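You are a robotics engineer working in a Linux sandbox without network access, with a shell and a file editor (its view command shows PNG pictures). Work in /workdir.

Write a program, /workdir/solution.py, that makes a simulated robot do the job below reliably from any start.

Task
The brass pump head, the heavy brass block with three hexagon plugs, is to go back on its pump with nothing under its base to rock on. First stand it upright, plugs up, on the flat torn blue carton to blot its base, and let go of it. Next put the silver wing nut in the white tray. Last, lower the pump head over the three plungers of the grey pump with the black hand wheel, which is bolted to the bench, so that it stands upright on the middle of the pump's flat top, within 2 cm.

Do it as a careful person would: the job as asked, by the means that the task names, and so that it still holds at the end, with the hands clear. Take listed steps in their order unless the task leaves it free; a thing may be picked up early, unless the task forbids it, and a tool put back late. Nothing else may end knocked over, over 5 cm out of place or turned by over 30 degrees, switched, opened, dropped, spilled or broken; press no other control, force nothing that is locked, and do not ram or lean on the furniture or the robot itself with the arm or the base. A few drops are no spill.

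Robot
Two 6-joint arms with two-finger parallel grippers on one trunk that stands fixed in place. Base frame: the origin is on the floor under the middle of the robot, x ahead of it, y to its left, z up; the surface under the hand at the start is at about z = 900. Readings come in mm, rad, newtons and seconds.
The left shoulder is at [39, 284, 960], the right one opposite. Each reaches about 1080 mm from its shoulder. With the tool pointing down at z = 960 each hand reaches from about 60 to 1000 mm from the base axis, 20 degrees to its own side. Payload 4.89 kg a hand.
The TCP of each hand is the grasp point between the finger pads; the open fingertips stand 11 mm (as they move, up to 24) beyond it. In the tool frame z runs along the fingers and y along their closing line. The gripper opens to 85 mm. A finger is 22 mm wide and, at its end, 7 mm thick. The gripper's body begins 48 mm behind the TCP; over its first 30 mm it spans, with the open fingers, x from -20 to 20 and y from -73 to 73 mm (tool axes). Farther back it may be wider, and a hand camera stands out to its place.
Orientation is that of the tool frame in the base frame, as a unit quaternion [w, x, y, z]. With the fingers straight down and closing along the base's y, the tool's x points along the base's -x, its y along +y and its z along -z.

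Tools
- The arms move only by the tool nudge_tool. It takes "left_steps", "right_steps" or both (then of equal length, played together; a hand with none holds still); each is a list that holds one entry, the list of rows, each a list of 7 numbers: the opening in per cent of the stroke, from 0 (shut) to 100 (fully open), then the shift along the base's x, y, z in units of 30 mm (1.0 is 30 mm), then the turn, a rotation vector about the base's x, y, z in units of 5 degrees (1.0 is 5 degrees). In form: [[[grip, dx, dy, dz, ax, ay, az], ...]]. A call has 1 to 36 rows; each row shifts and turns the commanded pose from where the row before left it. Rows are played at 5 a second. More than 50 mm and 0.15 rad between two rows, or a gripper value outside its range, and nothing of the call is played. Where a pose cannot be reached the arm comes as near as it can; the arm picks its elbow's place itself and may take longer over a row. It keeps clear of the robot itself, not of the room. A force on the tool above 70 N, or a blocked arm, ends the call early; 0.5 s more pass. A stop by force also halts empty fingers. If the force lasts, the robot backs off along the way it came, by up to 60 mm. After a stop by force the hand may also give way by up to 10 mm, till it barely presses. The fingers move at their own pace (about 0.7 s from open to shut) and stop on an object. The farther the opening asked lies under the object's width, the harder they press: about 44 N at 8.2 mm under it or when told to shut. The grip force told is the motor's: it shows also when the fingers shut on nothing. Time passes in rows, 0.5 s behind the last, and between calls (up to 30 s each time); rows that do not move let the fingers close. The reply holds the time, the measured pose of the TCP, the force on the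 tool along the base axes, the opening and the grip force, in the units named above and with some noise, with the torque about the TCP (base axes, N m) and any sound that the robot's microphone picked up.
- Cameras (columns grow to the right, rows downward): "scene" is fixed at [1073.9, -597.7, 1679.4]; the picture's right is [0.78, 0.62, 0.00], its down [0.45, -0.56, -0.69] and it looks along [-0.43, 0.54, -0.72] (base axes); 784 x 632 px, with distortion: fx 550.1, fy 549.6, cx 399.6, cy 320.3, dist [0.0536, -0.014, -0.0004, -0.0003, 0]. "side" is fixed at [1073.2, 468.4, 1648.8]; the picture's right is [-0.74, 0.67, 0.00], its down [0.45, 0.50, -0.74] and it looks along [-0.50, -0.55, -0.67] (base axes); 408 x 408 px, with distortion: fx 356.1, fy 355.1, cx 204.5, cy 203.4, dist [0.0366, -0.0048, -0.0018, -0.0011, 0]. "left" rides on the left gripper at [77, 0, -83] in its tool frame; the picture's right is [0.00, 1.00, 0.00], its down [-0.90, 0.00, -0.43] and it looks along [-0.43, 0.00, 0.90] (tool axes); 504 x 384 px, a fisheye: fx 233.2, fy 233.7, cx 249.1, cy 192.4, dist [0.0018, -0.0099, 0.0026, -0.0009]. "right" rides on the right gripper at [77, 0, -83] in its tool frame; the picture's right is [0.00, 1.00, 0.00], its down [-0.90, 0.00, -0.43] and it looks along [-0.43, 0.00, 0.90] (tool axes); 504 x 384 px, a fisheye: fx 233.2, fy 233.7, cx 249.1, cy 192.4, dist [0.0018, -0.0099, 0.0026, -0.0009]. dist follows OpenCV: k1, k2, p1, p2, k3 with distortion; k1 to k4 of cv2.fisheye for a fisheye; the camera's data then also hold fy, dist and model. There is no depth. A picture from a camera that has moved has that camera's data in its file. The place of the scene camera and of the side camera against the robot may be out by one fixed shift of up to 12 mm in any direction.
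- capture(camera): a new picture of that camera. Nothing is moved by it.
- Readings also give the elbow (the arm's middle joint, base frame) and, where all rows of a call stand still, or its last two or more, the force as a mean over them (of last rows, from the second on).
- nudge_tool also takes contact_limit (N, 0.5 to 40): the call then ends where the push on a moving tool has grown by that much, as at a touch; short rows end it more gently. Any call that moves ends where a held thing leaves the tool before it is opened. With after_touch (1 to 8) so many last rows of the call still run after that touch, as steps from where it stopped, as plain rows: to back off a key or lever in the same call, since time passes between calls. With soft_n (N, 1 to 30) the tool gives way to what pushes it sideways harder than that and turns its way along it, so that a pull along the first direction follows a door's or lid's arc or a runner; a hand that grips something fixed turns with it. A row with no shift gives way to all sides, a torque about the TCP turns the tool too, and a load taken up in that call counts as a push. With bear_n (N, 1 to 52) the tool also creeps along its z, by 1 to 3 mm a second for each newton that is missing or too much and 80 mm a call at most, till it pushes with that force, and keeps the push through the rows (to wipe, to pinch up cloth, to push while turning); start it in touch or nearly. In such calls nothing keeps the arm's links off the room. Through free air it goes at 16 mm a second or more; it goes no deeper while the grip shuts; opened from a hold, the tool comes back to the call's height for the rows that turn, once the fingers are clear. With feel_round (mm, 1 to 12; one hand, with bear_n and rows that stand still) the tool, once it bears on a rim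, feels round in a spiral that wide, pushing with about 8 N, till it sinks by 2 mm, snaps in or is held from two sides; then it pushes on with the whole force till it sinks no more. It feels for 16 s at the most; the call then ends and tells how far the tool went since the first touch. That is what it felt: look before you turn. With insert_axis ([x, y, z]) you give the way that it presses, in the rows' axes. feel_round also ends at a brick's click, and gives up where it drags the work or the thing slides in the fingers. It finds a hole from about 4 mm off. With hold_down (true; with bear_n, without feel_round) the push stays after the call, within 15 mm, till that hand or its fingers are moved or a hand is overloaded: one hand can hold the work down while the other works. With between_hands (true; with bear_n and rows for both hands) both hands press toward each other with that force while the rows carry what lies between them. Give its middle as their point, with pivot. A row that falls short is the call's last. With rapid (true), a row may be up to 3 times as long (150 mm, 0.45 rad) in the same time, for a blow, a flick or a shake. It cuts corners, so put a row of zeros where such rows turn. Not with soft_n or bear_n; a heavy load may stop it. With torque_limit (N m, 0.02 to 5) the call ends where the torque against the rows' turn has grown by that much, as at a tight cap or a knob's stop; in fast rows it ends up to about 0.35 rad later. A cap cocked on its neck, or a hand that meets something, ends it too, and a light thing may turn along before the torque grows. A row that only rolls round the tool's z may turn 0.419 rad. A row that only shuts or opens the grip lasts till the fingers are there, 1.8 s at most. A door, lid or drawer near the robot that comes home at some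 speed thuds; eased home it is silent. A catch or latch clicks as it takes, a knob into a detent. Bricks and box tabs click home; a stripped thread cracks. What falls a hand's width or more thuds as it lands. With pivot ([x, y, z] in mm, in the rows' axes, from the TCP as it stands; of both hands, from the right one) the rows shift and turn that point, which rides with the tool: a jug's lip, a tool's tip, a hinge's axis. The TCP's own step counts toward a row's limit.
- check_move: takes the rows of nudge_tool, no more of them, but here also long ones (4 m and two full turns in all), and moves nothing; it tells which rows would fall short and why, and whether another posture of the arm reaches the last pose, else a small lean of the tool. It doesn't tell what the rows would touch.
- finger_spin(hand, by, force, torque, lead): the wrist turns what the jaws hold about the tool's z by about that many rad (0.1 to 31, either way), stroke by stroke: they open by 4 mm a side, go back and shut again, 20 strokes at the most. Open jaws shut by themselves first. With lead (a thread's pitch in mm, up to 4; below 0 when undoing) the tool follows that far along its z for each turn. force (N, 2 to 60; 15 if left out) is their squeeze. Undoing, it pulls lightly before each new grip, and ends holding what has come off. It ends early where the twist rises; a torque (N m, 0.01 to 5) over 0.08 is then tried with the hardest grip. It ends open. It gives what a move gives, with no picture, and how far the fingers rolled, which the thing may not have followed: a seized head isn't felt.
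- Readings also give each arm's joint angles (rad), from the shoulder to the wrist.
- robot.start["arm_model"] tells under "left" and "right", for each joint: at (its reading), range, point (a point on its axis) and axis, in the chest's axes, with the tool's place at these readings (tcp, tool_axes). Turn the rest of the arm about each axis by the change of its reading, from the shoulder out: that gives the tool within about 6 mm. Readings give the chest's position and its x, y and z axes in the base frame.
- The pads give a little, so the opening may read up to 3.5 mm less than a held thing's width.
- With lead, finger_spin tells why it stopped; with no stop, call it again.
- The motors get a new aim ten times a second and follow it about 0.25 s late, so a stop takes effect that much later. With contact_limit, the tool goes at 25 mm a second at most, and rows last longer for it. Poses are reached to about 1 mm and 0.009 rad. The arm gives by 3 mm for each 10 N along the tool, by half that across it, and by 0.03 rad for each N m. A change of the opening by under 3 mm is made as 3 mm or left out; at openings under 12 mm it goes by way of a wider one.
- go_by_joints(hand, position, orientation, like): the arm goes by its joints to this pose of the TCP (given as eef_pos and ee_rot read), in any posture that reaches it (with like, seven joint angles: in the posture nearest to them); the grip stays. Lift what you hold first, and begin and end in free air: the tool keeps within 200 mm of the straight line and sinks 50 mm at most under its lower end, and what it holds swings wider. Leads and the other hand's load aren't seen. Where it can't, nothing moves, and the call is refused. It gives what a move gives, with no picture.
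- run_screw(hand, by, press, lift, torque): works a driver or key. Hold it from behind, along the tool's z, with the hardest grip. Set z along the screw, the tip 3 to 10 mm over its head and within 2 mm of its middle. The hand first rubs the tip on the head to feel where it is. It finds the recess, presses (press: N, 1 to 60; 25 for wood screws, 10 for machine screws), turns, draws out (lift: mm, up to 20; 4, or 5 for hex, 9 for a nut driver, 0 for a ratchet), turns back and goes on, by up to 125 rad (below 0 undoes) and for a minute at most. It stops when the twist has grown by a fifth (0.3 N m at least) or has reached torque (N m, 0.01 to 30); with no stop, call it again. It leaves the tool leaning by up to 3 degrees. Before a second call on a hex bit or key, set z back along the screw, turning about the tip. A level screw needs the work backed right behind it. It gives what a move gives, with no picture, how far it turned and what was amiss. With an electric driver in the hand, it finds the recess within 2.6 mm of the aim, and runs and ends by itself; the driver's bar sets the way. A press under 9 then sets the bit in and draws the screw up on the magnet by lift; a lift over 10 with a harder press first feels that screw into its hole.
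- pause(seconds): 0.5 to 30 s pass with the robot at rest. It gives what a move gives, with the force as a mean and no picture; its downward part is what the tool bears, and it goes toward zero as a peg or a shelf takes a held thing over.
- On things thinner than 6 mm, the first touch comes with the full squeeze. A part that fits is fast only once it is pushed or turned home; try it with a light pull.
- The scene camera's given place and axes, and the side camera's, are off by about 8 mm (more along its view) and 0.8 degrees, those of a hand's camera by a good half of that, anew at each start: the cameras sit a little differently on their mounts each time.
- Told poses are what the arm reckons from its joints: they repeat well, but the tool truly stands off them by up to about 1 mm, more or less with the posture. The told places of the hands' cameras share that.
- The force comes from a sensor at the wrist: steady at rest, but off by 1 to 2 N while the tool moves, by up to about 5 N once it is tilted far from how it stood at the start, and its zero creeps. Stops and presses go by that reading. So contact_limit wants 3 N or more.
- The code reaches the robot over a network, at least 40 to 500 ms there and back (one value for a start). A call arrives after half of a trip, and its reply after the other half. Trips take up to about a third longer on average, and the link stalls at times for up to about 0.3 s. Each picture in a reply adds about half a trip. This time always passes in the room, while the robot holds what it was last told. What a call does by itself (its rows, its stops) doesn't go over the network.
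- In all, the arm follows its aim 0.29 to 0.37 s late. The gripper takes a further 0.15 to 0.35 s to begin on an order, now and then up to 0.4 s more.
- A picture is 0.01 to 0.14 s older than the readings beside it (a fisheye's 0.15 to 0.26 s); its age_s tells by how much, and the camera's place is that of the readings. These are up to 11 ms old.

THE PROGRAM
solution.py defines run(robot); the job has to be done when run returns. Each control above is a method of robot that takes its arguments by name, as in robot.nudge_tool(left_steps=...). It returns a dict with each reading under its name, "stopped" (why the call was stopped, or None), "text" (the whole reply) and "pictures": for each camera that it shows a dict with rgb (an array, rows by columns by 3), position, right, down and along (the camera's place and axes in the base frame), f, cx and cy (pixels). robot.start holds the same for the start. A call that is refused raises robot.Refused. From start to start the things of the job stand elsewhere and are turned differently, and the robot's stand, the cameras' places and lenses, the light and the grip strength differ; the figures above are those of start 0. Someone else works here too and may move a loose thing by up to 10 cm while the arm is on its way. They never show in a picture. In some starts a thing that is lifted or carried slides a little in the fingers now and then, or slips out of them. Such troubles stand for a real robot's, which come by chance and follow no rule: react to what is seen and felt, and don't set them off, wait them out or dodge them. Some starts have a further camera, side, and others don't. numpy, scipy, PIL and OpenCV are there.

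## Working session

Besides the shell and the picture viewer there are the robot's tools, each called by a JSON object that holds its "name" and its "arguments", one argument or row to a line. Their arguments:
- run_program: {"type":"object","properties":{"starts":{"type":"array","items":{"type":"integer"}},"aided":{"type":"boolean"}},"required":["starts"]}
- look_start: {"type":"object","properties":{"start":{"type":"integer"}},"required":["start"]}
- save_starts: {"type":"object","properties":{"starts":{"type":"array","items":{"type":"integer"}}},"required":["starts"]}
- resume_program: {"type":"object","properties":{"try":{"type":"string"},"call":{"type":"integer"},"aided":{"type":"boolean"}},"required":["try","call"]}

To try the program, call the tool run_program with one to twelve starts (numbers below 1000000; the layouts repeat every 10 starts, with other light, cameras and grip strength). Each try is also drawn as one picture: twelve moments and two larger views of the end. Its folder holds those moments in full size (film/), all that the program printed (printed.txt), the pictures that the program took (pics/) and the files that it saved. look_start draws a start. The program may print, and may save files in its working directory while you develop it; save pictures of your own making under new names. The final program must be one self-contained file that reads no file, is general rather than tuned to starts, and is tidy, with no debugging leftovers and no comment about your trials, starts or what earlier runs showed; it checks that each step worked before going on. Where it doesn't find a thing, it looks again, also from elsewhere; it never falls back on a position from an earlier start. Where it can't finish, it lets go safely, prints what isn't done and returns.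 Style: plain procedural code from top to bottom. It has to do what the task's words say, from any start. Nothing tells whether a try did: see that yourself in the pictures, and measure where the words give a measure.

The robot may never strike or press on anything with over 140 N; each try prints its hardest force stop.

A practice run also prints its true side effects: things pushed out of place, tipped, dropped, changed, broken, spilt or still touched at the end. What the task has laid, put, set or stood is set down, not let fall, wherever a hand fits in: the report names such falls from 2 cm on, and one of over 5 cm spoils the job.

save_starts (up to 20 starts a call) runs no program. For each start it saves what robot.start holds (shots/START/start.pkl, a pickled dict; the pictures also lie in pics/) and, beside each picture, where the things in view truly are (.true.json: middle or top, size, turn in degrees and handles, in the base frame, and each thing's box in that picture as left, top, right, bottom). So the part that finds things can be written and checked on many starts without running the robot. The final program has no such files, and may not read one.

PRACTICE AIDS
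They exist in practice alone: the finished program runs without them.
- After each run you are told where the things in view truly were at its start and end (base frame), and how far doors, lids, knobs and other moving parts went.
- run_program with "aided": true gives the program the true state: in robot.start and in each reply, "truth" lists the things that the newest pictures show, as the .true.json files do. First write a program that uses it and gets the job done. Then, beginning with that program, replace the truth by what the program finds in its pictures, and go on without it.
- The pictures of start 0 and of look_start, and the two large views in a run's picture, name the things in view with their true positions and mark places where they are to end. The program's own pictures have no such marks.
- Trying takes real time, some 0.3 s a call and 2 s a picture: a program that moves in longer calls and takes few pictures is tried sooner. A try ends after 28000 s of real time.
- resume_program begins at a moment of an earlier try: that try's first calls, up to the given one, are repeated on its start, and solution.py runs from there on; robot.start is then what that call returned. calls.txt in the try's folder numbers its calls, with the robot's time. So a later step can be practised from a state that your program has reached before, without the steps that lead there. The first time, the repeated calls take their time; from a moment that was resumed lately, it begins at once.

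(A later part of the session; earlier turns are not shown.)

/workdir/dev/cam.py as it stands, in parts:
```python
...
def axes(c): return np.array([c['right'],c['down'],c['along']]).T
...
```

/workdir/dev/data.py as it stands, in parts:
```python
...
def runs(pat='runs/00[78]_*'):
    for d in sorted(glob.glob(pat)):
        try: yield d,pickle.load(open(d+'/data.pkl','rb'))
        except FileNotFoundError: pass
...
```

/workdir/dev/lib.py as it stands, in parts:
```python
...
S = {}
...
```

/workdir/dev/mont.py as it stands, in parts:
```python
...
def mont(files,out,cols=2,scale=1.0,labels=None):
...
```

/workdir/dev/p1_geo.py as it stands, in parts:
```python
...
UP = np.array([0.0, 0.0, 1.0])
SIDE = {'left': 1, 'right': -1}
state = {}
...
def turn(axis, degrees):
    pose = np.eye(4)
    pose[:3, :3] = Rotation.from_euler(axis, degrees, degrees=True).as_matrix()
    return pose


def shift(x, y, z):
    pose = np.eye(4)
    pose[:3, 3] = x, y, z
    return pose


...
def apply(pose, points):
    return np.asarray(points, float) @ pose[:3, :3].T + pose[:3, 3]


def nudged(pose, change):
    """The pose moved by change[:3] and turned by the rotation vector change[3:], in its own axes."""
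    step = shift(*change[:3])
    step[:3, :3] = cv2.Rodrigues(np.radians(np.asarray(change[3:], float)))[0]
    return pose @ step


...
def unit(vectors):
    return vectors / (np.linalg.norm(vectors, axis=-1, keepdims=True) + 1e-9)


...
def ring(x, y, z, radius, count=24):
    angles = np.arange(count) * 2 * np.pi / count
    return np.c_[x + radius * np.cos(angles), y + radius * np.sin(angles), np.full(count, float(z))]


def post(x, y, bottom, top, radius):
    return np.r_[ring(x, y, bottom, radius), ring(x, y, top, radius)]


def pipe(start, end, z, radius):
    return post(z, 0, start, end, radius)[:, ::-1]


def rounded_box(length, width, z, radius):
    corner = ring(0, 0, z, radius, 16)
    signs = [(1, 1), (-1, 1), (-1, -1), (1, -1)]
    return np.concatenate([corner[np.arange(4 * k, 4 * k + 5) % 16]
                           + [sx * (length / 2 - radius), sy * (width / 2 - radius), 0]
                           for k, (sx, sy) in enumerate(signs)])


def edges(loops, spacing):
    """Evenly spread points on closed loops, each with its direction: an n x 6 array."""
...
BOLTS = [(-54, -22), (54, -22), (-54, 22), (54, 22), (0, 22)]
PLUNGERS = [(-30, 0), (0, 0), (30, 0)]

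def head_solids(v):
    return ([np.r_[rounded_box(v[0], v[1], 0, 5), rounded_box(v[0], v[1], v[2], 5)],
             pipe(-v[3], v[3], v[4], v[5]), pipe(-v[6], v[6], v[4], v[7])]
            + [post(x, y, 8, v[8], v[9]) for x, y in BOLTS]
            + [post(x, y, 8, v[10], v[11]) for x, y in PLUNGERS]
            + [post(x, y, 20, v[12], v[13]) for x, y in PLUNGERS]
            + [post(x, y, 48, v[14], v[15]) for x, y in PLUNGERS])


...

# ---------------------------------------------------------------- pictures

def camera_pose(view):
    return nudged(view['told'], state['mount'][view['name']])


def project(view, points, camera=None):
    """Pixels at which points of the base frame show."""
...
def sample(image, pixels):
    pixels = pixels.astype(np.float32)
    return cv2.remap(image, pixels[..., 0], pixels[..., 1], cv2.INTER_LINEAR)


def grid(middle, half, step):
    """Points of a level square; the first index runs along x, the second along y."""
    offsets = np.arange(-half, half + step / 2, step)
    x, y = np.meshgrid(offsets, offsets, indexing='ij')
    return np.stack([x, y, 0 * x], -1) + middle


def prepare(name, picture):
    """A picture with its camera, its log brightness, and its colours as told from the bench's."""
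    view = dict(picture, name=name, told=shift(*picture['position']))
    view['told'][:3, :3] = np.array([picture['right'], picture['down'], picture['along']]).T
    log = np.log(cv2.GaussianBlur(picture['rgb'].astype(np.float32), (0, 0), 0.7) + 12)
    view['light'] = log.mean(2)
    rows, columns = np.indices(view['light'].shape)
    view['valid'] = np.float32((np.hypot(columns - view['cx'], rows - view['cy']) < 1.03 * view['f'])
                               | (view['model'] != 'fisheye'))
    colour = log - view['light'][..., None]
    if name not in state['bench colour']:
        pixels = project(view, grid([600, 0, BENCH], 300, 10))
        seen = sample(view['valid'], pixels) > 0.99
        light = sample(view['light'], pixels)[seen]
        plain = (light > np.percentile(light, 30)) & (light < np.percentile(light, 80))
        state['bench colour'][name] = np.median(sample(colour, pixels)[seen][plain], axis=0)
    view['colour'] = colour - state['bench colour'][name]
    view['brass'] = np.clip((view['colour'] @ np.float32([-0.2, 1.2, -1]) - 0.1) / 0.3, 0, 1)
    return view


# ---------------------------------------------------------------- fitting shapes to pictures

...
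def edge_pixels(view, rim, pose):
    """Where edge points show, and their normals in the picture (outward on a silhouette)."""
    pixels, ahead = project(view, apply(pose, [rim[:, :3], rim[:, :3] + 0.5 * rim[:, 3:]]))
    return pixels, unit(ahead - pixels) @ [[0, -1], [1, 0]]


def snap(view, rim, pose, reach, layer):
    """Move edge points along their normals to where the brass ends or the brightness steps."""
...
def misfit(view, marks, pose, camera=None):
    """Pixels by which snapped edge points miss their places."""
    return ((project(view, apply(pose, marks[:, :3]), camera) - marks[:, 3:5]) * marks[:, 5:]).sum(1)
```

```bash
cd /workdir; cat dev/lib.py; cat dev/e1.py; cat dev/data.py dev/cam.py dev/mont.py
```

```text
import numpy as np, pickle, time
from scipy.spatial.transform import Rotation as Rot
np.set_printoptions(precision=2, suppress=True, linewidth=200)
S = {}
def pose(h):
    r = S['r']; q = r[h + '_ee_rot']
    return np.array(r[h + '_eef_pos'], float), Rot.from_quat([q[1], q[2], q[3], q[0]])
def tool(yaw, lean=0):
    return Rot.from_euler('z', yaw, degrees=True) * Rot.from_euler('y', 180 - lean, degrees=True)
def note(r, h, tag=''):
    S['r'] = r
    p, R = pose(h)
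    print(tag, h, 't', r['time'], p, 'z', R.as_matrix()[:, 2].round(3), 'F', r[h + '_contact_force'], 'M', r[h + '_moment'], 'w', r[h + '_width'], r[h + '_finger_force'], r['stopped'])
def move(h, p, R=None, grip=None, step=40, rest=1, tag='', **kw):
    p0, R0 = pose(h)
    R = R0 if R is None else R
    if grip is not None: S[h] = grip
    grip = S.get(h, 100)
    d = np.array(p, float) - p0
    w = (R * R0.inv()).as_rotvec()
    n = int(min(36 - rest, max(1, np.ceil(np.linalg.norm(d) / step), np.ceil(np.linalg.norm(w) / 0.12))))
    rows = [[grip, *(d / n / 30), *(np.degrees(w) / n / 5)]] * n + [[grip, 0, 0, 0, 0, 0, 0]] * rest
    rows = [[float(x) for x in r] for r in rows]
    r = S['robot'].nudge_tool(**{h + '_steps': [rows]}, **kw)
    note(r, h, tag)
    return r
def grip(h, g, n=4):
    S[h] = g
    r = S['robot'].nudge_tool(**{h + '_steps': [[[g, 0, 0, 0, 0, 0, 0]] * n]})
    note(r, h, 'grip')
def truth(r, *names):
    T = {t['name']: t for t in r['truth']}
    for n in names:
        if n in T: print('   TRUE', n, T[n].get('centre'), T[n].get('yaw'), T[n].get('tilt'), T[n].get('foot_top_z'))
    return T
def shot(cam, *names):
    r = S['robot'].capture(camera=cam)
    return truth(r, *names)
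def begin(robot):
    S['robot'] = robot; S['r'] = robot.start
    return truth(robot.start)
H = 'brass pump head'; N = 'wing nut'; C = 'torn carton'; TR = 'white sorting tray'
import io, contextlib
def span(hand,p,R):
    R=R.as_matrix()
    s=1 if hand=='left' else -1
    base=np.array([60,420*s,960.])
    W=p-242*R[:,2]; d=W-base
    az=np.arctan2(d[1],d[0])+s*np.arcsin(134/np.hypot(d[0],d[1]))
    a=np.array([-np.sin(az),np.cos(az),0])
    a5=np.cross(R[:,2],a); a5/=np.linalg.norm(a5)
    q6=np.arctan2(R[:,0]@a,R[:,1]@a)
    return np.linalg.norm(W-100*a5+s*134*a-base) if abs(q6)<2.3 else 2000
def wrap(a): return (a+180)%360-180
LOG=[];DATA=[];LAST={}
def rec(cam,tag):
    r=S['robot'].capture(camera=cam)
    DATA.append(dict(tag=tag,cam=cam,pic=r['pictures'][cam],truth=r['truth'],read={k:v for k,v in S['r'].items() if k not in('pictures','truth','text')}))
    T={t['name']:t for t in r['truth']}
    for n in (H,N,C,TR):
        if n in T:
            t=T[n];o=LAST.get(n)
            if o is None or np.abs(np.subtract(o['centre'],t['centre'])).max()>1 or abs(o['yaw']-t['yaw'])>1:
                h=cam if cam in('left','right') else 'right'
                p,R=pose(h)
                LOG.append(f"{tag} t={S['r']['time']} {n}: {t['centre']} yaw {t['yaw']} tilt {t['tilt']} rel {R.inv().apply(np.array(t['centre'])-p).round(0)} w {S['r'][h+'_width']}")
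            LAST[n]=t
def ctr(n): return np.array(LAST[n]['centre'],float)
def view(h,target,dist,yaw,tilt,tag):
    best=None
    for t in range(tilt,75,5):
        R=tool(yaw,t-20)
        d=np.array([np.sin(np.radians(t))*np.cos(np.radians(yaw)),np.sin(np.radians(t))*np.sin(np.radians(yaw)),-np.cos(np.radians(t))])
        p=target-dist*d-R.apply([77,0,-83])
        if span(h,p,R)<805: break
    else: return
    if p[2]<target[2]+55: return
    go(h,p,R); rec(h,tag)
def go(h,p,R,**k):
    p0,R0=pose(h)
    r=move(h,p,R,**k)
    if r['stopped'] and 'contact_limit' not in k: LOG.append(f"STOP t={r['time']} {r['stopped']} w {r[h+'_width']} at {pose(h)[0]}")
    return r
def az(h,p): return np.degrees(np.arctan2(p[1]-(420 if h=='left' else -420),p[0]-60))
def park(h):
    p,R=pose(h)
    if p[2]<1080:
        q=np.array([p[0],p[1],1100]); b=np.array([60,420 if h=='left' else -420,1100]); q+=(b-q)*0.08
        go(h,q,R)
    go(h,[400,520 if h=='left' else -520,1200],tool(0),grip=100)
def plan(a,ya,opts):
    best=None
    for h in('left','right'):
        for b,yb in opts:
            for f in(0,180):
                for l in range(0,50,5):
                    if max(span(h,a+[0,0,54+45],tool(ya+f,l)),span(h,b+[0,0,54+40],tool(yb+f,l)))<808:
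                        c=abs(l-10)+abs(wrap(ya+f-az(h,a)))/10+abs(wrap(yb+f-az(h,b)))/10
                        if best is None or c<best[0]: best=(c,h,f,l,b,yb)
    return best
def headpose(): return ctr(H)-[0,0,24],LAST[H]['yaw']+180
def carry_head(dest,tag):
    for attempt in range(3):
        a,ya=headpose()
        if LAST[H]['tilt']>25: LOG.append('TIPPED'); return False
        _,h,f,l,b,yb=plan(a,ya,dest())
        LOG.append(f'plan {h} {f} {l}')
        park('left' if h=='right' else 'right')
        view(h,a+[0,0,25],200,az(h,a),10,tag+'_look')
        for k in range(3):
            a,ya=headpose();R=tool(ya+f,l)
            go(h,a+[0,0,125],R,grip=100); rec(h,tag+'_hover')
            if np.linalg.norm(headpose()[0]-a)<5: break
        go(h,a+[0,0,54],R,step=15,grip=70); rec(h,tag+'_open')
        grip(h,0); rec(h,tag+'_shut')
        go(h,a+[0,0,54+38],R,step=10); rec(h,tag+'_lift')
        high=tag=='B' or b[1]>-120
        p=pose(h)[0];Rb=tool(yb+f,l);e=b+[0,0,54+(38 if tag=='B' else 25)]
        way=[(p+e)/2*[1,1,0]+[0,0,1080 if high else p[2]],e]
        if high: way=[p*[.85,.85,0]+[0,0,1080]]+way[:1]+[e*[1,1,0]+[0,0,max(e[2],1030)],e]
        lost=False
        for i,w in enumerate(way):
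            r=go(h,w,Rb if i>0 else R,step=25); rec(h,tag+'_carry')
            if r[h+'_width']<15 or r['stopped']: lost=True;break
        if lost:
            rec('scene',tag+'_lost'); park(h); rec('scene',tag+'_lost'); view(h,ctr(H),250,az(h,ctr(H)),10,tag+'_lostlook'); continue
        b=dest()[0][0]
        e=pose(h)[0]+(b-headpose()[0])*[1,1,0]
        go(h,e,Rb,step=20); rec(h,tag+'_over')
        go(h,e-[0,0,50],Rb,step=2,contact_limit=10,rest=0); rec(h,tag+'_down')
        grip(h,70); rec(h,tag+'_free')
        go(h,pose(h)[0]+[0,0,25]-45*Rb.as_matrix()[:,2],Rb,step=15); rec(h,tag+'_after')
        return True
def job(robot):
    T=begin(robot); LAST.update(T); DATA.append(dict(tag='start',start={k:v for k,v in robot.start.items()}))
    pu=np.array(T['pump deck']['top'])
    for h,s in(('right',-1),('left',1)):
        go(h,[620,230*s,1220],tool(0,-10)); rec(h,'survey')
    park('left')
    view('right',ctr(C),220,az('right',ctr(C)),10,'carton')
    view('right',ctr(TR),220,az('right',ctr(TR)),10,'tray')
    for dy in(-60,60): view('right',ctr(H),190,az('right',ctr(H))+dy,10,'calhead')
    if not carry_head(lambda:[(ctr(C)+[0,0,8],LAST[C]['yaw']+90+f) for f in(0,180)],'A'): return
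    park('right')
    for y in(-90,0,90): view('left',pu,170,y,10,'deck')
    for attempt in range(3):
        n=ctr(N);y=wrap(2*LAST[N]['yaw'])/2;R=tool(y);z=LAST[N]['foot_top_z'][0]
        go('left',[n[0],n[1],z+75],R,grip=30); rec('left','nut_hover'); n=ctr(N)
        go('left',[n[0],n[1],z+26],R,step=12); rec('left','nut_open')
        grip('left',0); rec('left','nut_shut')
        go('left',[n[0],n[1],1045],R,step=15); rec('left','nut_lift')
        for k in range(2):
            t=ctr(TR)
            for l in range(0,50,5):
                R=tool(az('left',t),l)
                if span('left',t+[0,0,100],R)<805:break
            r=go('left',t+[0,0,110],R,step=25); rec('left','nut_tray')
            if np.linalg.norm(ctr(TR)-t)<5: break
        if r['left_width']<3:
            park('left');rec('scene','nutlost');view('left',ctr(N),200,az('left',ctr(N)),10,'nutlost');continue
        go('left',t+[0,0,35],R,step=15)
        go('left',t+[0,0,5],R,step=2,contact_limit=5,rest=0)
        grip('left',30); go('left',t+[0,0,80],R,step=15,grip=30); go('left',t+[0,0,80],R,grip=100); rec('left','nut_after')
        break
    carry_head(lambda:[(pu,90)],'B')
    park('right');park('left');rec('scene','end')
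def run(robot):
    try:
        with contextlib.redirect_stdout(io.StringIO()): job(robot)
    finally:
        pickle.dump(DATA,open('data.pkl','wb')); open('log.txt','w').write('\n'.join(LOG)+'\n')
import pickle,glob,numpy as np
def runs(pat='runs/00[78]_*'):
    for d in sorted(glob.glob(pat)):
        try: yield d,pickle.load(open(d+'/data.pkl','rb'))
        except FileNotFoundError: pass
def T(e): return {t['name']:t for t in e['truth']}
H='brass pump head';N='wing nut';C='torn carton';TR='white sorting tray';D='pump deck'
import numpy as np, json, cv2
from PIL import Image
from scipy.spatial.transform import Rotation as Rot
np.set_printoptions(precision=2, suppress=True, linewidth=200)
def load(f):
    f=f.replace('.png','')
    c=json.load(open(f+'.json'))
    for k in ['position','right','down','along','dist']: c[k]=np.array(c[k],float)
    c['rgb']=np.array(Image.open(f+'.png').convert('RGB'))
    return c
def axes(c): return np.array([c['right'],c['down'],c['along']]).T
def fix(c,x):
    c=dict(c);A=axes(c)
    c['position']=c['position']+A@x[:3]
    A=A@Rot.from_rotvec(x[3:6]).as_matrix()
    c['right'],c['down'],c['along']=A.T
    return c
def project(c,P):
    q=(np.asarray(P,float)-c['position'])@axes(c)
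    k=c['dist']
    if c['model']=='fisheye':
        r=np.hypot(q[...,0],q[...,1])+1e-9
        t=np.arctan2(r,q[...,2]);t2=t*t
        s=t*(1+t2*(k[0]+t2*(k[1]+t2*(k[2]+t2*k[3]))))/r
        x,y=q[...,0]*s,q[...,1]*s
    else:
        x,y=q[...,0]/q[...,2],q[...,1]/q[...,2]
        r2=x*x+y*y;g=1+r2*(k[0]+r2*(k[1]+r2*k[4]))
        x,y=x*g+2*k[2]*x*y+k[3]*(r2+2*x*x),y*g+k[2]*(r2+2*y*y)+2*k[3]*x*y
    return np.stack([c['f']*x+c['cx'],c['fy']*y+c['cy']],-1)
def ray(c,uv):
    uv=np.asarray(uv,float).reshape(-1,1,2)
    K=np.array([[c['f'],0,c['cx']],[0,c['fy'],c['cy']],[0,0,1]])
    n=(cv2.fisheye.undistortPoints(uv,K,c['dist']) if c['model']=='fisheye' else cv2.undistortPoints(uv,K,c['dist'])).reshape(-1,2)
    d=np.c_[n,np.ones(len(n))]@axes(c).T
    return d/np.linalg.norm(d,axis=1,keepdims=True)
def ortho(c,ctr,half,res):
    xs=np.arange(-half[0],half[0]+1e-6,res);ys=np.arange(-half[1],half[1]+1e-6,res)
    X,Y=np.meshgrid(xs,ys,indexing='ij')
    P=np.stack([X+ctr[0],Y+ctr[1],np.full_like(X,ctr[2])],-1)
    uv=project(c,P).astype(np.float32)
    return cv2.remap(c['rgb'],uv[...,0],uv[...,1],cv2.INTER_CUBIC)
import sys
from PIL import Image, ImageDraw
def mont(files,out,cols=2,scale=1.0,labels=None):
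    ims=[Image.open(f).convert('RGB') if isinstance(f,str) else Image.fromarray(f) for f in files]
    ims=[i.resize((int(i.width*scale),int(i.height*scale)),Image.LANCZOS) for i in ims]
    w=max(i.width for i in ims);h=max(i.height for i in ims)
    rows=(len(ims)+cols-1)//cols
    M=Image.new('RGB',(w*cols,h*rows))
    for k,i in enumerate(ims):
        M.paste(i,((k%cols)*w,(k//cols)*h))
        if labels: ImageDraw.Draw(M).text(((k%cols)*w+3,(k//cols)*h+3),str(labels[k]),fill=(255,255,0))
    M.save(out)
if __name__=='__main__':
    mont(sys.argv[4:],sys.argv[1],int(sys.argv[2]),float(sys.argv[3]),[f[-30:] for f in sys.argv[4:]])
```

View /workdir/start0/pics/000_scene.png

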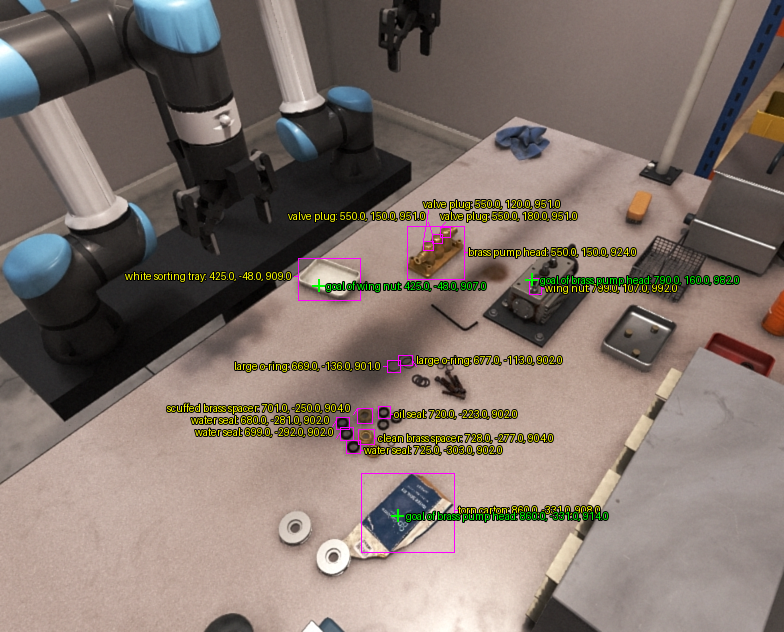

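```bash
cd /workdir; cat dev/t1.py; python3 - <<'E'
import sys; sys.path.insert(0,'dev')
from data import *
for d,L in runs('runs/008_start23'):
    print(d,[ (e['tag'],e.get('cam')) for e in L])
    for t in L[0]['start']['truth']: print(t)
E
```

```text
from p1_geo import *
import p1_geo as G, cam, glob
from mont import mont
np.set_printoptions(precision=2, suppress=True, linewidth=200)
c=np.load('dev/cal0_left.npy')
state.update({'mount':{'left':np.r_[c[:3],np.degrees(c[3:])]},'bench colour':{}})
prepare('left',cam.load('runs/003_start0/pics/000_left'))
fs=[f'runs/003_start0/pics/{k}_left' for k in '002 004 007 009 012 014 019 027'.split()]+[f'runs/005_start0/pics/{k}_left' for k in '003 007'.split()]
V=[prepare('left',cam.load(f)) for f in fs]
pose=placed([550,150,900],90)
# the silhouette points follow the dims through a local linear map: refit by coordinate search
def cost(v,poses):
    S=head_solids(v);t=[]
    for w,p in zip(V,poses):
        m=snap(w,outline(w,S,p,1.5),p,4,'brass');t.append(misfit(w,m,p))
    t=np.concatenate(t);return np.minimum(np.abs(t),2).mean()
v=np.array(DIMS,float);poses=[pose]*len(V)
for it in range(3):
    for k,w in enumerate(V):
        p=poses[k];m=np.r_[snap(w,outline(w,head_solids(v),p),p,5,'brass')]
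        x=least_squares(lambda x:np.r_[misfit(w,m,nudged(p,[*x,0,0,0,0])),x],[0,0],loss='cauchy').x;poses[k]=nudged(p,[*x,0,0,0,0])
    for i in range(len(v)):
        cs=[(cost(v+np.eye(len(v))[i]*d,poses)+0.001*abs(d),d) for d in(-1.5,-.7,-.3,0,.3,.7,1.5)];v[i]+=min(cs)[1]
    print(v,cost(v,poses))
ims=[]
for w,p in list(zip(V,poses)):
    if len(ims)>5 or w is V[1] or w is V[2] or w is V[6] or w is V[4]: continue
    im=cv2.resize(w['rgb'],None,fx=3,fy=3,interpolation=cv2.INTER_CUBIC)
    px,n=edge_pixels(w,np.r_[outline(w,head_solids(v),p),HEAD_HOLES],p)
    for a,b in zip(px,n): cv2.line(im,tuple(np.int32(a*3+1.5)),tuple(np.int32(a*3+1.5+b*3)),(0,0,255))
    c=np.int32(px.mean(0)*3).clip(260,[1250,890]);ims.append(im[c[1]-260:c[1]+260,c[0]-260:c[0]+260])
mont(ims,'view/a.png',3)
runs/008_start23 [('start', None), ('survey', 'right'), ('survey', 'left'), ('carton', 'right'), ('tray', 'right'), ('calhead', 'right'), ('calhead', 'right'), ('A_look', 'right'), ('A_hover', 'right'), ('A_open', 'right'), ('A_shut', 'right'), ('A_lift', 'right'), ('A_carry', 'right'), ('A_carry', 'right'), ('A_over', 'right'), ('A_down', 'right'), ('A_free', 'right'), ('A_after', 'right'), ('deck', 'left'), ('deck', 'left'), ('deck', 'left'), ('nut_hover', 'left'), ('nut_open', 'left'), ('nut_shut', 'left'), ('nut_lift', 'left'), ('nut_tray', 'left'), ('nutlost', 'scene'), ('nutlost', 'left'), ('nut_hover', 'left'), ('nut_open', 'left'), ('nut_shut', 'left'), ('nut_lift', 'left'), ('nut_tray', 'left'), ('nut_after', 'left'), ('B_look', 'right'), ('B_hover', 'right'), ('B_open', 'right'), ('B_shut', 'right'), ('B_lift', 'right'), ('B_carry', 'right'), ('B_carry', 'right'), ('B_carry', 'right'), ('B_carry', 'right'), ('B_over', 'right'), ('B_down', 'right'), ('B_free', 'right'), ('B_after',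 'right'), ('end', 'scene')]
{'name': 'brass pump head', 'centre': [500.0, 200.0, 924.0], 'size': [132.0, 58.0, 48.0], 'yaw': -90.0, 'tilt': 0, 'foot_top_z': [900.0, 948.0]}
{'name': 'torn carton', 'centre': [899.0, -273.0, 907.0], 'size': [78.0, 116.0, 15.0], 'yaw': -134.0, 'tilt': 0, 'foot_top_z': [900.0, 915.0]}
{'name': 'wing nut', 'centre': [749.0, 157.0, 992.0], 'size': [38.0, 12.0, 19.0], 'yaw': -90.0, 'tilt': 0, 'foot_top_z': [982.0, 1001.0]}
{'name': 'white sorting tray', 'centre': [542.0, -224.0, 909.0], 'size': [110.0, 80.0, 18.0], 'yaw': -178.0, 'tilt': 0, 'foot_top_z': [900.0, 918.0]}
{'name': 'pump deck', 'top': [740.0, 210.0, 982.0], 'size': [132.0, 60.0], 'yaw': -90.0}
{'name': 'large o-ring', 'centre': [619.0, -86.0, 901.0], 'size': [25.0, 25.0, 2.0], 'yaw': 20.0, 'tilt': 0, 'foot_top_z': [900.0, 902.0]}
{'name': 'valve plug', 'centre': [500.0, 170.0, 951.0], 'size': [22.0, 19.0, 13.0], 'yaw': -90.0, 'tilt': 0, 'foot_top_z': [944.0, 957.0]}
{'name': 'large o-ring', 'centre': [627.0, -63.0, 902.0], 'size': [25.0, 25.0, 2.0], 'yaw': -70.0, 'tilt': 6, 'foot_top_z': [899.0, 905.0]}
{'name': 'valve plug', 'centre': [500.0, 200.0, 951.0], 'size': [22.0, 19.0, 13.0], 'yaw': -90.0, 'tilt': 0, 'foot_top_z': [944.0, 957.0]}
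{'name': 'large o-ring', 'centre': [636.0, -65.0, 901.0], 'size': [26.0, 25.0, 2.0], 'yaw': 0.0, 'tilt': 0, 'foot_top_z': [900.0, 902.0]}
{'name': 'water seal', 'centre': [630.0, -231.0, 902.0], 'size': [21.0, 21.0, 5.0], 'yaw': 10.0, 'tilt': 180, 'foot_top_z': [900.0, 905.0]}
{'name': 'valve plug', 'centre': [500.0, 230.0, 951.0], 'size': [22.0, 19.0, 13.0], 'yaw': -90.0, 'tilt': 0, 'foot_top_z': [944.0, 957.0]}
{'name': 'scuffed brass spacer', 'centre': [652.0, -199.0, 904.0], 'size': [26.0, 26.0, 8.0], 'yaw': -70.0, 'tilt': 180, 'foot_top_z': [900.0, 908.0]}
{'name': 'oil seal', 'centre': [670.0, -173.0, 902.0], 'size': [20.0, 20.0, 5.0], 'yaw': -90.0, 'tilt': 180, 'foot_top_z': [900.0, 905.0]}
{'name': 'water seal', 'centre': [649.0, -242.0, 902.0], 'size': [21.0, 21.0, 5.0], 'yaw': -50.0, 'tilt': 180, 'foot_top_z': [900.0, 905.0]}
{'name': 'back-up washer', 'centre': [671.0, -83.0, 901.0], 'size': [21.0, 21.0, 1.0], 'yaw': -90.0, 'tilt': 0, 'foot_top_z': [900.0, 901.0]}
```

```bash
cd /workdir; cat > dev/show.py <<'E'
import sys; sys.path.insert(0,'dev')
from data import *
from mont import mont
def show(pat,tags,out='view/a.png',cols=4,scale=1.0,mx=12):
    ims=[];lab=[]
    for d,L in runs(pat):
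        for e in L[1:]:
            if e['tag'] in tags: ims.append(e['pic']['rgb']);lab.append(d[-7:]+' '+e['tag']+' '+e['cam'])
    mont(ims[:mx],out,cols,scale,lab[:mx])
if __name__=='__main__': show(sys.argv[1],sys.argv[2].split(','),cols=int(sys.argv[3]),scale=float(sys.argv[4]))
E
python3 dev/show.py 'runs/008_start2[35]' survey,carton,tray,A_look,A_hover 3 0.9
```

```text
(no output)
```

View /workdir/view/a.png

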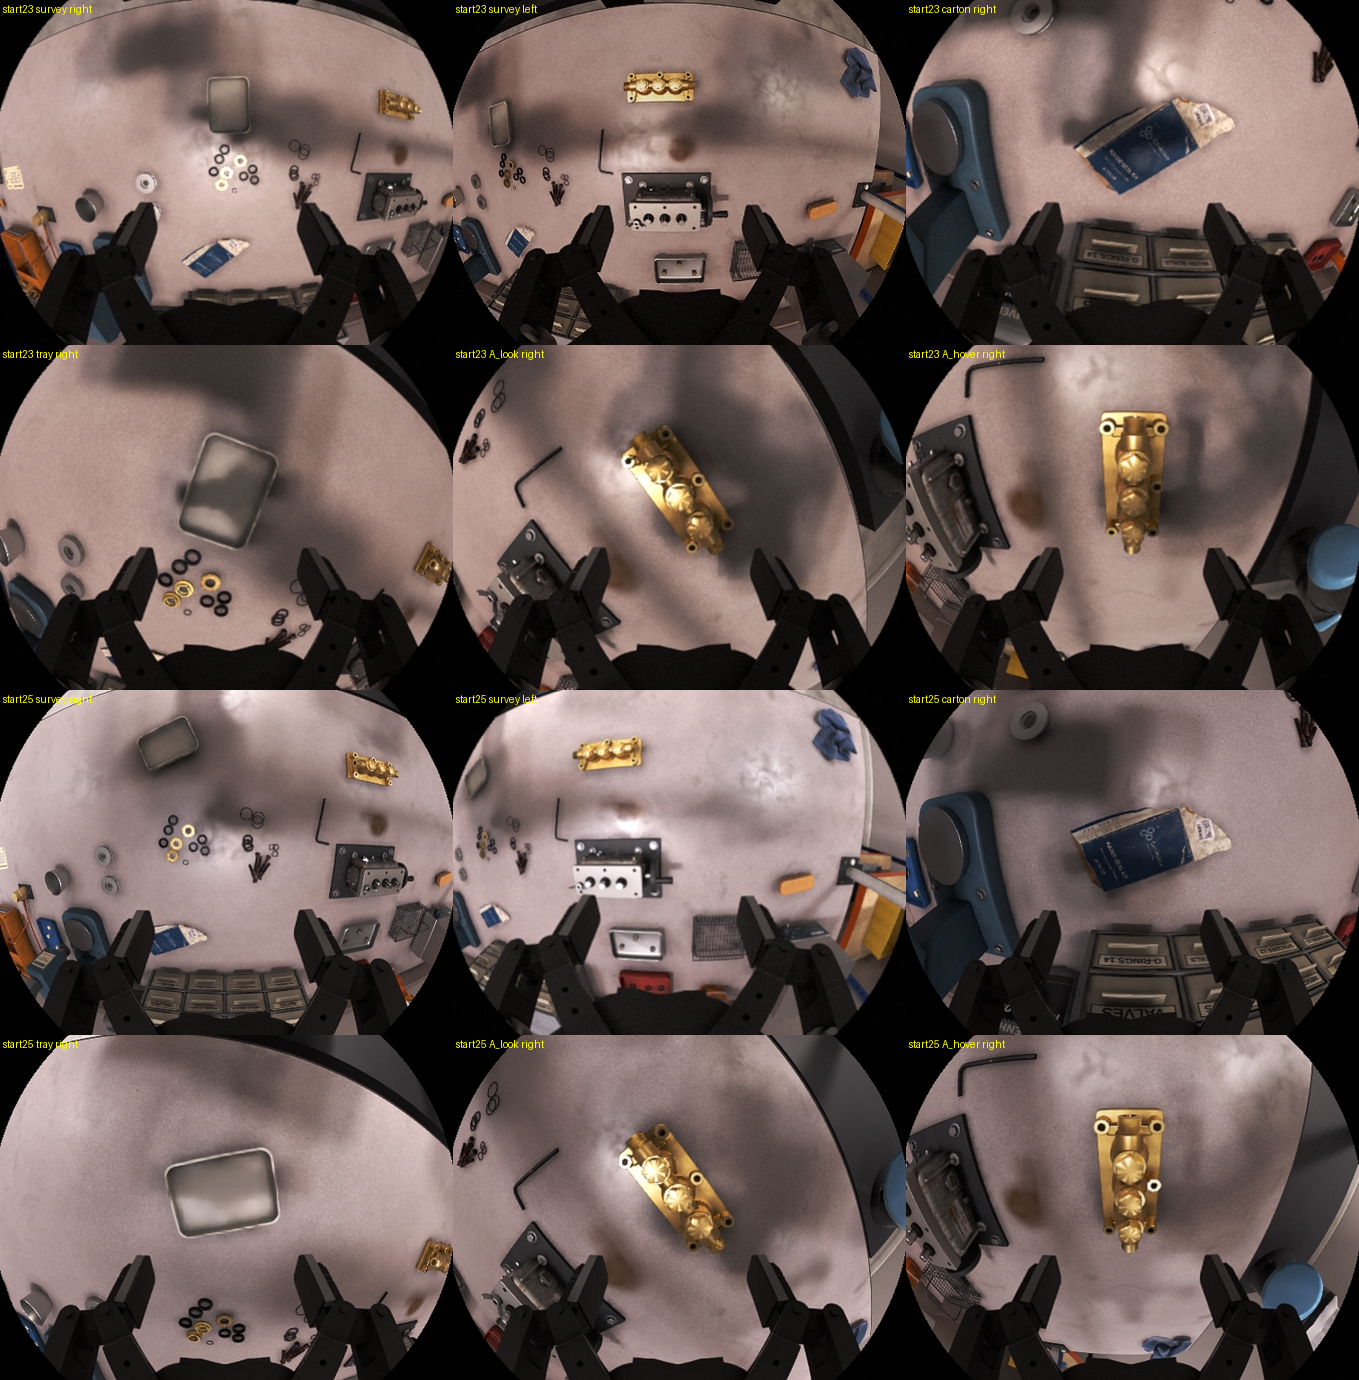

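```bash
cd /workdir; python3 - <<'E'
import re
s=open('dev/p1_geo.py').read()
a=s.index('def head_solids(v):'); b=s.index('# ---------------------------------------------------------------- pictures')
s=s[:a]+'''HEAD = ([np.r_[rounded_box(132, 57.5, 0, 5), rounded_box(132, 57.5, 8.5, 5)],
         pipe(-54.5, 54.5, 35.5, 9.5), pipe(-65.5, 65.5, 35.5, 8)]
        + [post(x, y, 8, 23.5, 6.2) for x, y in BOLTS]
        + [post(x, y, *size) for x, y in PLUNGERS for size in ((8, 24, 15.8), (20, 48, 12.3), (48, 56, 10))])
HEAD_HOLES = edges([ring(x, y, 24, 3) for x, y in BOLTS], 1.2)
DECK_HEIGHT = 82.0
DECK_HOLES = edges([ring(x, y, 0, 3) for x, y in BOLTS], 1.2)
DECK_RIM = edges([rounded_box(132, 60, 0, 5)], 4)
PLATE_RIM = edges([rounded_box(190, 128, 8 - DECK_HEIGHT, 3)], 8)
TRAY_RIM = edges([rounded_box(109, 79, 18, 10)], 4)
CARTON_RIM = edges([rounded_box(108, 60, 0, 2)], 4)


def gripper_solids(width):
    """The fingers and the body, a little too large, in the tool's axes."""
    tip = 25 - 12 * (width / 85) ** 3
    sections = [(12.5, width / 2 - 1, width / 2 + 9, tip), (12.5, width / 2 - 1, width / 2 + 16, tip - 38),
                (21, width / 2 - 8, width / 2 + 24, tip - 44), (21, 0, width / 4 + 55, -62)]
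    solids = [np.array([(sx * x, sy * y, z) for x, *ys, z in pair for y in ys for sx in (-1, 1)])
              for pair in zip(sections, sections[1:]) for sy in (-1, 1)]
    return solids + [np.r_[post(0, 0, -120, -75, 41), rounded_box(44, 80, -46, 5)]]


'''+s[b:]
s=s.replace('''def prepare(name, picture):
    """A picture with its camera, its log brightness, and its colours as told from the bench's."""
    view = dict(picture, name=name, told=shift(*picture['position']))
''','''def tool_pose(reading, hand):
    pose = shift(*reading[hand + '_eef_pos'])
    pose[:3, :3] = Rotation.from_quat(np.roll(reading[hand + '_ee_rot'], -1)).as_matrix()
    return pose


def prepare(name, picture, reading):
    """A picture with its camera, its log brightness, and its colours as told from the bench's."""
    view = dict(picture, name=name, told=shift(*picture['position']))
''')
s=s.replace('''    colour = log - view['light'][..., None]
''','''    if name in SIDE:
        view['tool'] = tool_pose(reading, name)
        for solid in gripper_solids(reading[name + '_width']):
            corners = project(view, apply(view['tool'], solid))
            cv2.fillConvexPoly(view['valid'], cv2.convexHull(np.int32(corners)), 0)
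    colour = log - view['light'][..., None]
''')
open('dev/p1_geo.py','w').write(s)
E
cat > dev/tv.py <<'E'
"""test helpers: build views from the recorded data"""
import sys,time; sys.path.insert(0,'dev')
from data import *
from mont import mont
np.set_printoptions(precision=2, suppress=True, linewidth=200)
def reset(G,L):
    G.state.clear();G.state.update({'mount':{n:np.zeros(6) for n in('left','right','scene','side')},'bench colour':{}})
    for e in L[1:3]: V(G,e)
def V(G,e): return G.prepare(e['cam'],e['pic'],e['read'])
def draw(G,view,rim,pose,size=200,zoom=3,marks=None):
    import cv2
    im=cv2.resize(view['rgb'],None,fx=zoom,fy=zoom,interpolation=cv2.INTER_CUBIC)
    px,n=G.edge_pixels(view,rim,pose)
    for a in px: cv2.circle(im,tuple(np.int32((a+.5)*zoom)),1,(0,80,255),-1)
    if marks is not None:
        for a in marks[:,3:5]: cv2.circle(im,tuple(np.int32((a+.5)*zoom)),1,(255,0,0),-1)
    im=np.pad(im,((size,size),(size,size),(0,0)))
    c=np.int32(((px.min(0)+px.max(0))/2*zoom).clip(0,np.array(view['rgb'].shape[1::-1])*zoom))+size
    return im[c[1]-size:c[1]+size,c[0]-size:c[0]+size]
E
cat > dev/t2.py <<'E'
from tv import *
import p1_geo as G
ims=[]
for d,L in runs('runs/008_start2[35]'):
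    reset(G,L)
    for e in L[1:]:
        if e['tag'] in('A_hover','A_open','A_over','nut_open','nut_tray','B_over') and len(ims)<12:
            v=V(G,e);im=v['rgb'].astype(float);im=255*(im/255)**.6;im[v['valid']<.5,1]+=50;ims.append(im.clip(0,255).astype(np.uint8))
mont(ims[:9],'view/a.png',3,1)
E
python3 dev/t2.py
```

```text
(no output)
```

View /workdir/view/a.png

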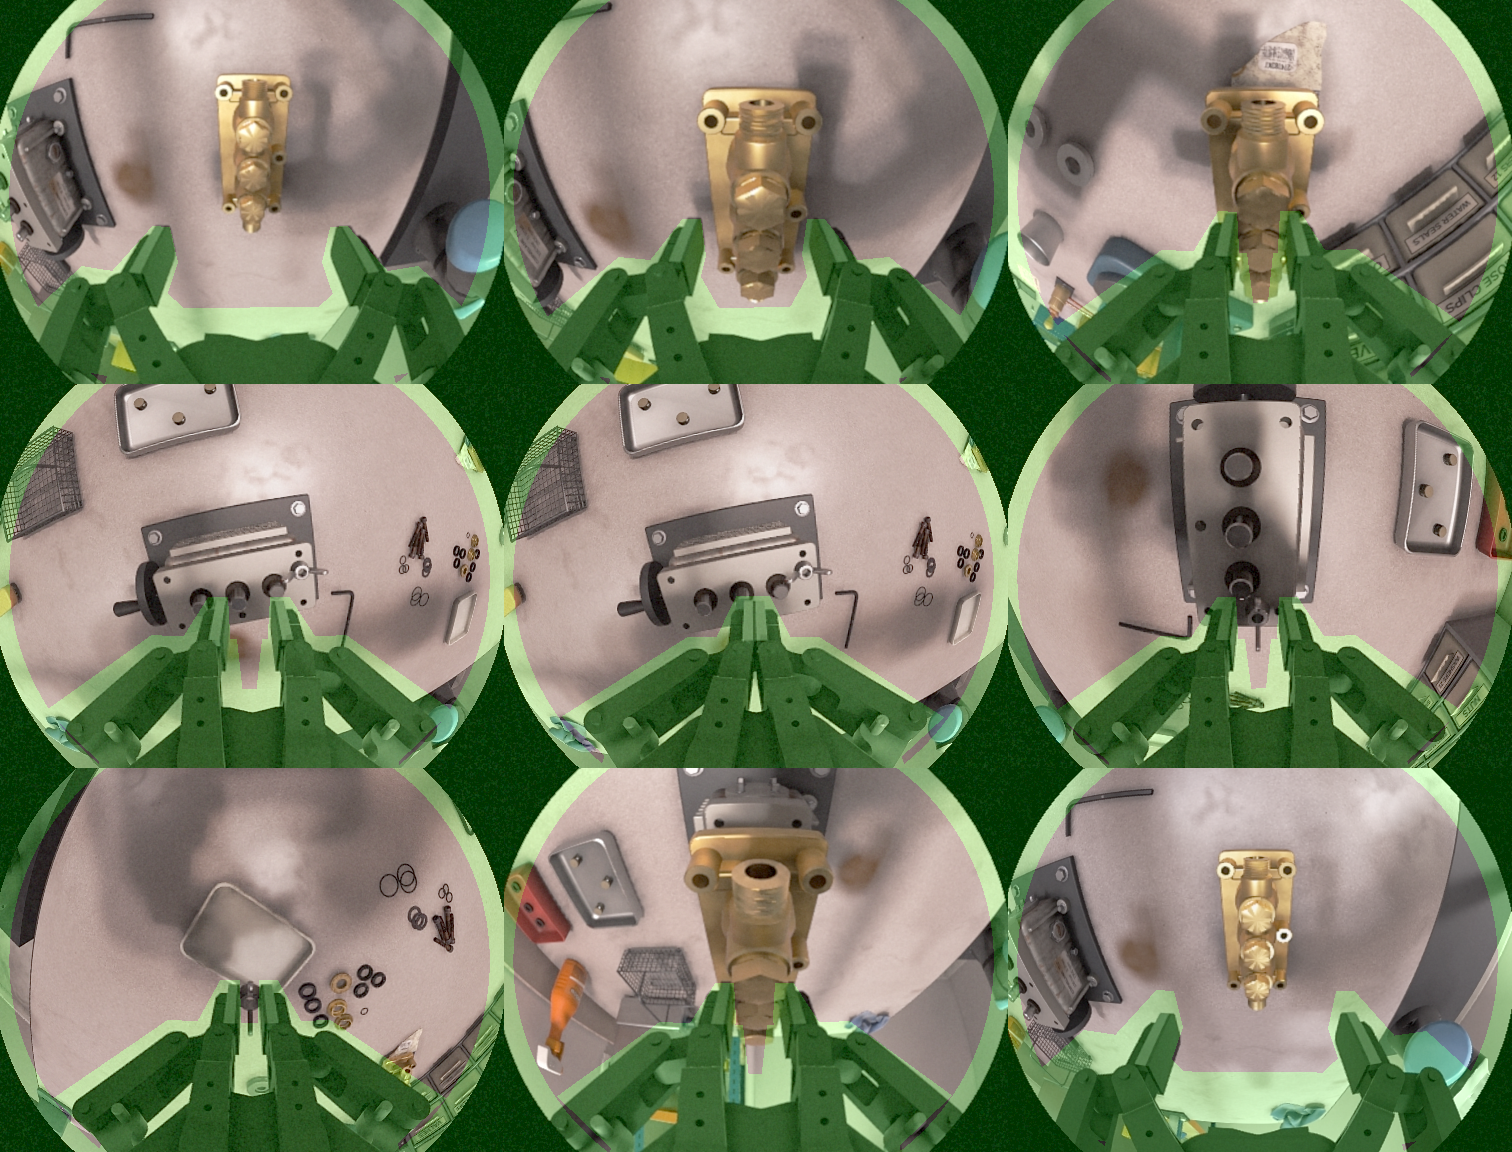

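```bash
cd /workdir; python3 - <<'E'
s=open('dev/p1_geo.py').read()
s=s.replace("[np.r_[post(0, 0, -120, -75, 41), rounded_box(44, 80, -46, 5)]]","[np.r_[rounded_box(76, 60, -76, 5), rounded_box(44, 60, -58, 5)]]")
s=s.replace("""    return view


# ---------------------------------------------------------------- fitting""","""    view['blue'] = np.clip((view['colour'] @ np.float32([-1, 0, 1]) - 0.2) / 0.4, 0, 1)
    return view


# ---------------------------------------------------------------- fitting""")
s+='''

def fit(views, features, pose, slack, reaches):
    """Draw a pose onto the edges in the views; slack is how far each of its six values may stray.

    Gives the pose and the share of its edge points that then lie on an edge.
    """
    change = np.zeros(6)
    for reach in reaches:
        now = nudged(pose, change)
        marks = [(view, snap(view, rim, now, reach, layer))
                 for view in views for rim, layer in features(view, now)]

        def errors(values):
            missed = np.concatenate([misfit(view, found, nudged(pose, values)) for view, found in marks])
            return np.r_[softened(missed, reach / 4), values / slack]

        change = least_squares(errors, change, x_scale=slack, max_nfev=12).x
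    now = nudged(pose, change)
    return now, support(views, features, now)


def softened(errors, scale):
    return np.sign(errors) * np.sqrt(np.log1p((errors / scale) ** 2))


def support(views, features, pose):
    hits = seen = 0
    for view in views:
        for rim, layer in features(view, pose):
            hits += np.sum(np.abs(misfit(view, snap(view, rim, pose, 2, layer), pose)) < 1.2)
            seen += np.sum(sample(view['valid'], edge_pixels(view, rim, pose)[0][None]) > 0.99) + 0.1 * len(rim)
    return hits / seen


def edge_field(view, layer, points, faint):
    """Edge directions, as doubled angles, of a picture laid flat on a level grid."""
    pixels = project(view, points)
    flat = sample(view[layer], pixels)
    slope = cv2.Sobel(flat, cv2.CV_32F, 0, 1) + 1j * cv2.Sobel(flat, cv2.CV_32F, 1, 0)
    field = -slope ** 2 / (np.abs(slope) ** 2 + faint ** 2) * (sample(view['valid'], pixels) > 0.99)
    return [cv2.GaussianBlur(part, (0, 0), 0.8) for part in (field.real, field.imag)]


def match(views, layer, shape, poses, middle, half, step, faint=0.3, count=3):
    """The best places, as (score, pose), for a shape slid over a level square in the given poses."""
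    points = grid(middle, half + 60, step)
    inner = np.abs(points - middle).max(-1) <= half
    fields, best, chosen = {}, np.full(inner.shape, -1.0), np.zeros(inner.shape, int)
    for index, pose in enumerate(poses):
        score = 0
        for number, view in enumerate(views):
            rim = shape(view, shift(*middle) @ pose)
            at, along = apply(pose, rim[:, :3]), rim[:, 3:] @ pose[:3, :3].T
            sight = unit(at + middle - camera_pose(view)[:3, 3])
            heights = np.round(at[:, 2] / (2 * step)) * 2 * step
            at -= sight * ((at[:, 2] - heights) / sight[:, 2])[:, None]
            along = unit(along - sight * (along[:, 2] / sight[:, 2])[:, None])
            weights = (along[:, 0] + 1j * along[:, 1]) ** 2 / len(rim)
            cells = np.int32(np.round(at[:, :2] / step))
            reach = np.abs(cells).max()
            for height in np.unique(heights):
                if (number, height) not in fields:
                    fields[number, height] = edge_field(view, layer, points + height * UP, faint)
                kernel = np.zeros((2 * reach + 1, 2 * reach + 1), np.complex64)
                np.add.at(kernel, tuple((cells[heights == height] + reach).T), weights[heights == height])
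                for field, part in zip(fields[number, height], (kernel.real, kernel.imag)):
                    score = score + cv2.filter2D(field, -1, part, borderType=cv2.BORDER_CONSTANT)
        better = inner & (score > best * len(views))
        best[better], chosen[better] = score[better] / len(views), index
    peaks = np.argwhere(inner & (best == ndimage.maximum_filter(best, 13)))
    peaks = sorted(map(tuple, peaks), key=lambda cell: -best[cell])[:count]
    return [(best[cell], shift(*points[cell]) @ poses[chosen[cell]]) for cell in peaks]
'''
open('dev/p1_geo.py','w').write(s)
E
cat > dev/t3.py <<'E'
from tv import *
import p1_geo as G
from p1_geo import *
Y=[turn('z',a) for a in range(0,180,6)]
for d,L in runs():
    reset(G,L);t=T(L[0]['start']);S=L[0]['start']
    vs={'R':V(G,L[1]),'L':V(G,L[2]),'S':prepare('scene',S['pictures']['scene'],S)}
    for nm,layer,rim,z,tr in(('pump','light',np.r_[DECK_RIM,PLATE_RIM],982,D),('tray','light',TRAY_RIM,900,TR),('cart','blue',CARTON_RIM,910,C)):
        tt=None
        for e in [S]+L[1:]:
            if tr in T(e): tt=T(e)[tr];break
        c=np.array(tt.get('centre',tt.get('top')))
        o=''
        for k,v in vs.items():
            t0=time.time()
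            r=match([v],layer,lambda v,p:rim,Y,np.array([650,0,z]),480,3.0,faint=0.3 if layer=='light' else 0.6)
            o+=f' | {k} '+' '.join(f"{s:.2f}{'*' if np.linalg.norm(p[:2,3]-c[:2])<25 else ' '}" for s,p in r)
        print(d[-2:],nm,o,round(time.time()-t0,1))
E
python3 dev/t3.py
```

```text
21 pump  | R 0.54* 0.39  0.35  | L 0.61* 0.38  0.36  | S 0.65* 0.38  0.32  2.4
21 tray  | R 0.59  0.59  0.55* | L 0.85  0.68  0.63* | S 0.72* 0.71  0.70  0.7
21 cart  | R 0.54* 0.23  0.23  | L 0.45* 0.23  0.22  | S 0.73* 0.24  0.23  0.6
26 pump  | R 0.63* 0.35  0.33  | L 0.59* 0.46  0.36  | S 0.57* 0.35  0.33  1.9
26 tray  | R 0.57* 0.54  0.44  | L 0.78  0.59* 0.40  | S 0.73* 0.72  0.59  0.7
26 cart  | R 0.25* 0.24  0.20  | L 0.27  0.16  0.16  | S 0.65* 0.24  0.22  0.7
22 pump  | R 0.59* 0.36  0.29  | L 0.59* 0.46  0.35  | S 0.38* 0.31  0.31  3.2
22 tray  | R 0.65* 0.64  0.55  | L 0.75  0.68* 0.41  | S 0.75* 0.68  0.50  1.0
22 cart  | R 0.50* 0.23  0.22  | L 0.32* 0.26  0.23  | S 0.71  0.25  0.23  0.5
23 pump  | R 0.62* 0.36  0.30  | L 0.57* 0.42  0.30  | S 0.61* 0.37  0.33  2.4
23 tray  | R 0.66  0.57  0.55  | L 0.75  0.58* 0.46  | S 0.76  0.72* 0.63  1.1
23 cart  | R 0.61* 0.25  0.24  | L 0.35* 0.24  0.23  | S 0.63* 0.24  0.23  1.1
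24 pump  | R 0.58* 0.31  0.29  | L 0.47* 0.34  0.31  | S 0.71* 0.30  0.30  2.5
24 tray  | R 0.58  0.52  0.51* | L 0.72* 0.69  0.64  | S 0.81  0.66* 0.63  0.6
24 cart  | R 0.48* 0.23  0.21  | L 0.50* 0.22  0.21  | S 0.51* 0.26* 0.22  0.5
25 pump  | R 0.55* 0.34  0.33  | L 0.53* 0.37  0.35  | S 0.77  0.38  0.36  2.3
25 tray  | R 0.64* 0.59  0.53  | L 0.81  0.54  0.49  | S 0.76  0.63  0.57  0.6
25 cart  | R 0.53* 0.24  0.16  | L 0.45* 0.23  0.23  | S 0.58  0.23  0.22  0.7
27 pump  | R 0.58* 0.38  0.38  | L 0.67* 0.35  0.32  | S 0.70* 0.37  0.36  2.0
27 tray  | R 0.65* 0.62  0.51  | L 0.80  0.63* 0.53  | S 0.78  0.73* 0.60  0.5
27 cart  | R 0.09  0.09  0.06* | L 0.17  0.15* 0.14  | S 0.63* 0.25  0.21  0.5
28 pump  | R 0.63* 0.35  0.28  | L 0.51  0.50* 0.36  | S 0.65* 0.30  0.29  2.1
28 tray  | R 0.60  0.50  0.46  | L 0.82  0.64* 0.46  | S 0.78  0.68* 0.62  0.6
28 cart  | R 0.37* 0.22  0.21  | L 0.36* 0.24  0.11  | S 0.64* 0.23  0.21  0.6
29 pump  | R 0.43* 0.41  0.38  | L 0.38  0.32* 0.29  | S 0.77* 0.36  0.33  1.9
29 tray  | R 0.62* 0.55  0.50  | L 0.76  0.56  0.56* | S 0.67* 0.61  0.56  0.5
29 cart  | R 0.51* 0.23  0.22  | L 0.46* 0.22  0.22* | S 0.50  0.22  0.19  0.5
30 pump  | R 0.50* 0.35  0.34  | L 0.44* 0.41  0.40  | S 0.56* 0.33  0.33  2.2
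30 tray  | R 0.63* 0.52  0.47  | L 0.81  0.68* 0.59  | S 0.73* 0.59  0.58  0.6
30 cart  | R 0.46* 0.23  0.22  | L 0.42* 0.21  0.21  | S 0.48* 0.24  0.22  0.6
31 pump  | R 0.63* 0.39  0.37  | L 0.61* 0.37  0.36  | S 0.69* 0.36  0.32  2.2
31 tray  | R 0.55  0.54* 0.52  | L 0.78  0.67  0.57  | S 0.75* 0.65  0.57  0.6
31 cart  | R 0.48* 0.24  0.23  | L 0.50* 0.23  0.21  | S 0.62* 0.24  0.22  0.6
32 pump  | R 0.62* 0.38  0.31  | L 0.62* 0.46  0.37  | S 0.63* 0.39  0.34  2.1
32 tray  | R 0.65  0.64* 0.53  | L 0.78  0.70* 0.45  | S 0.75* 0.70  0.62  0.6
32 cart  | R 0.54* 0.23  0.23  | L 0.36* 0.25  0.24  | S 0.55* 0.26  0.24  0.6
```

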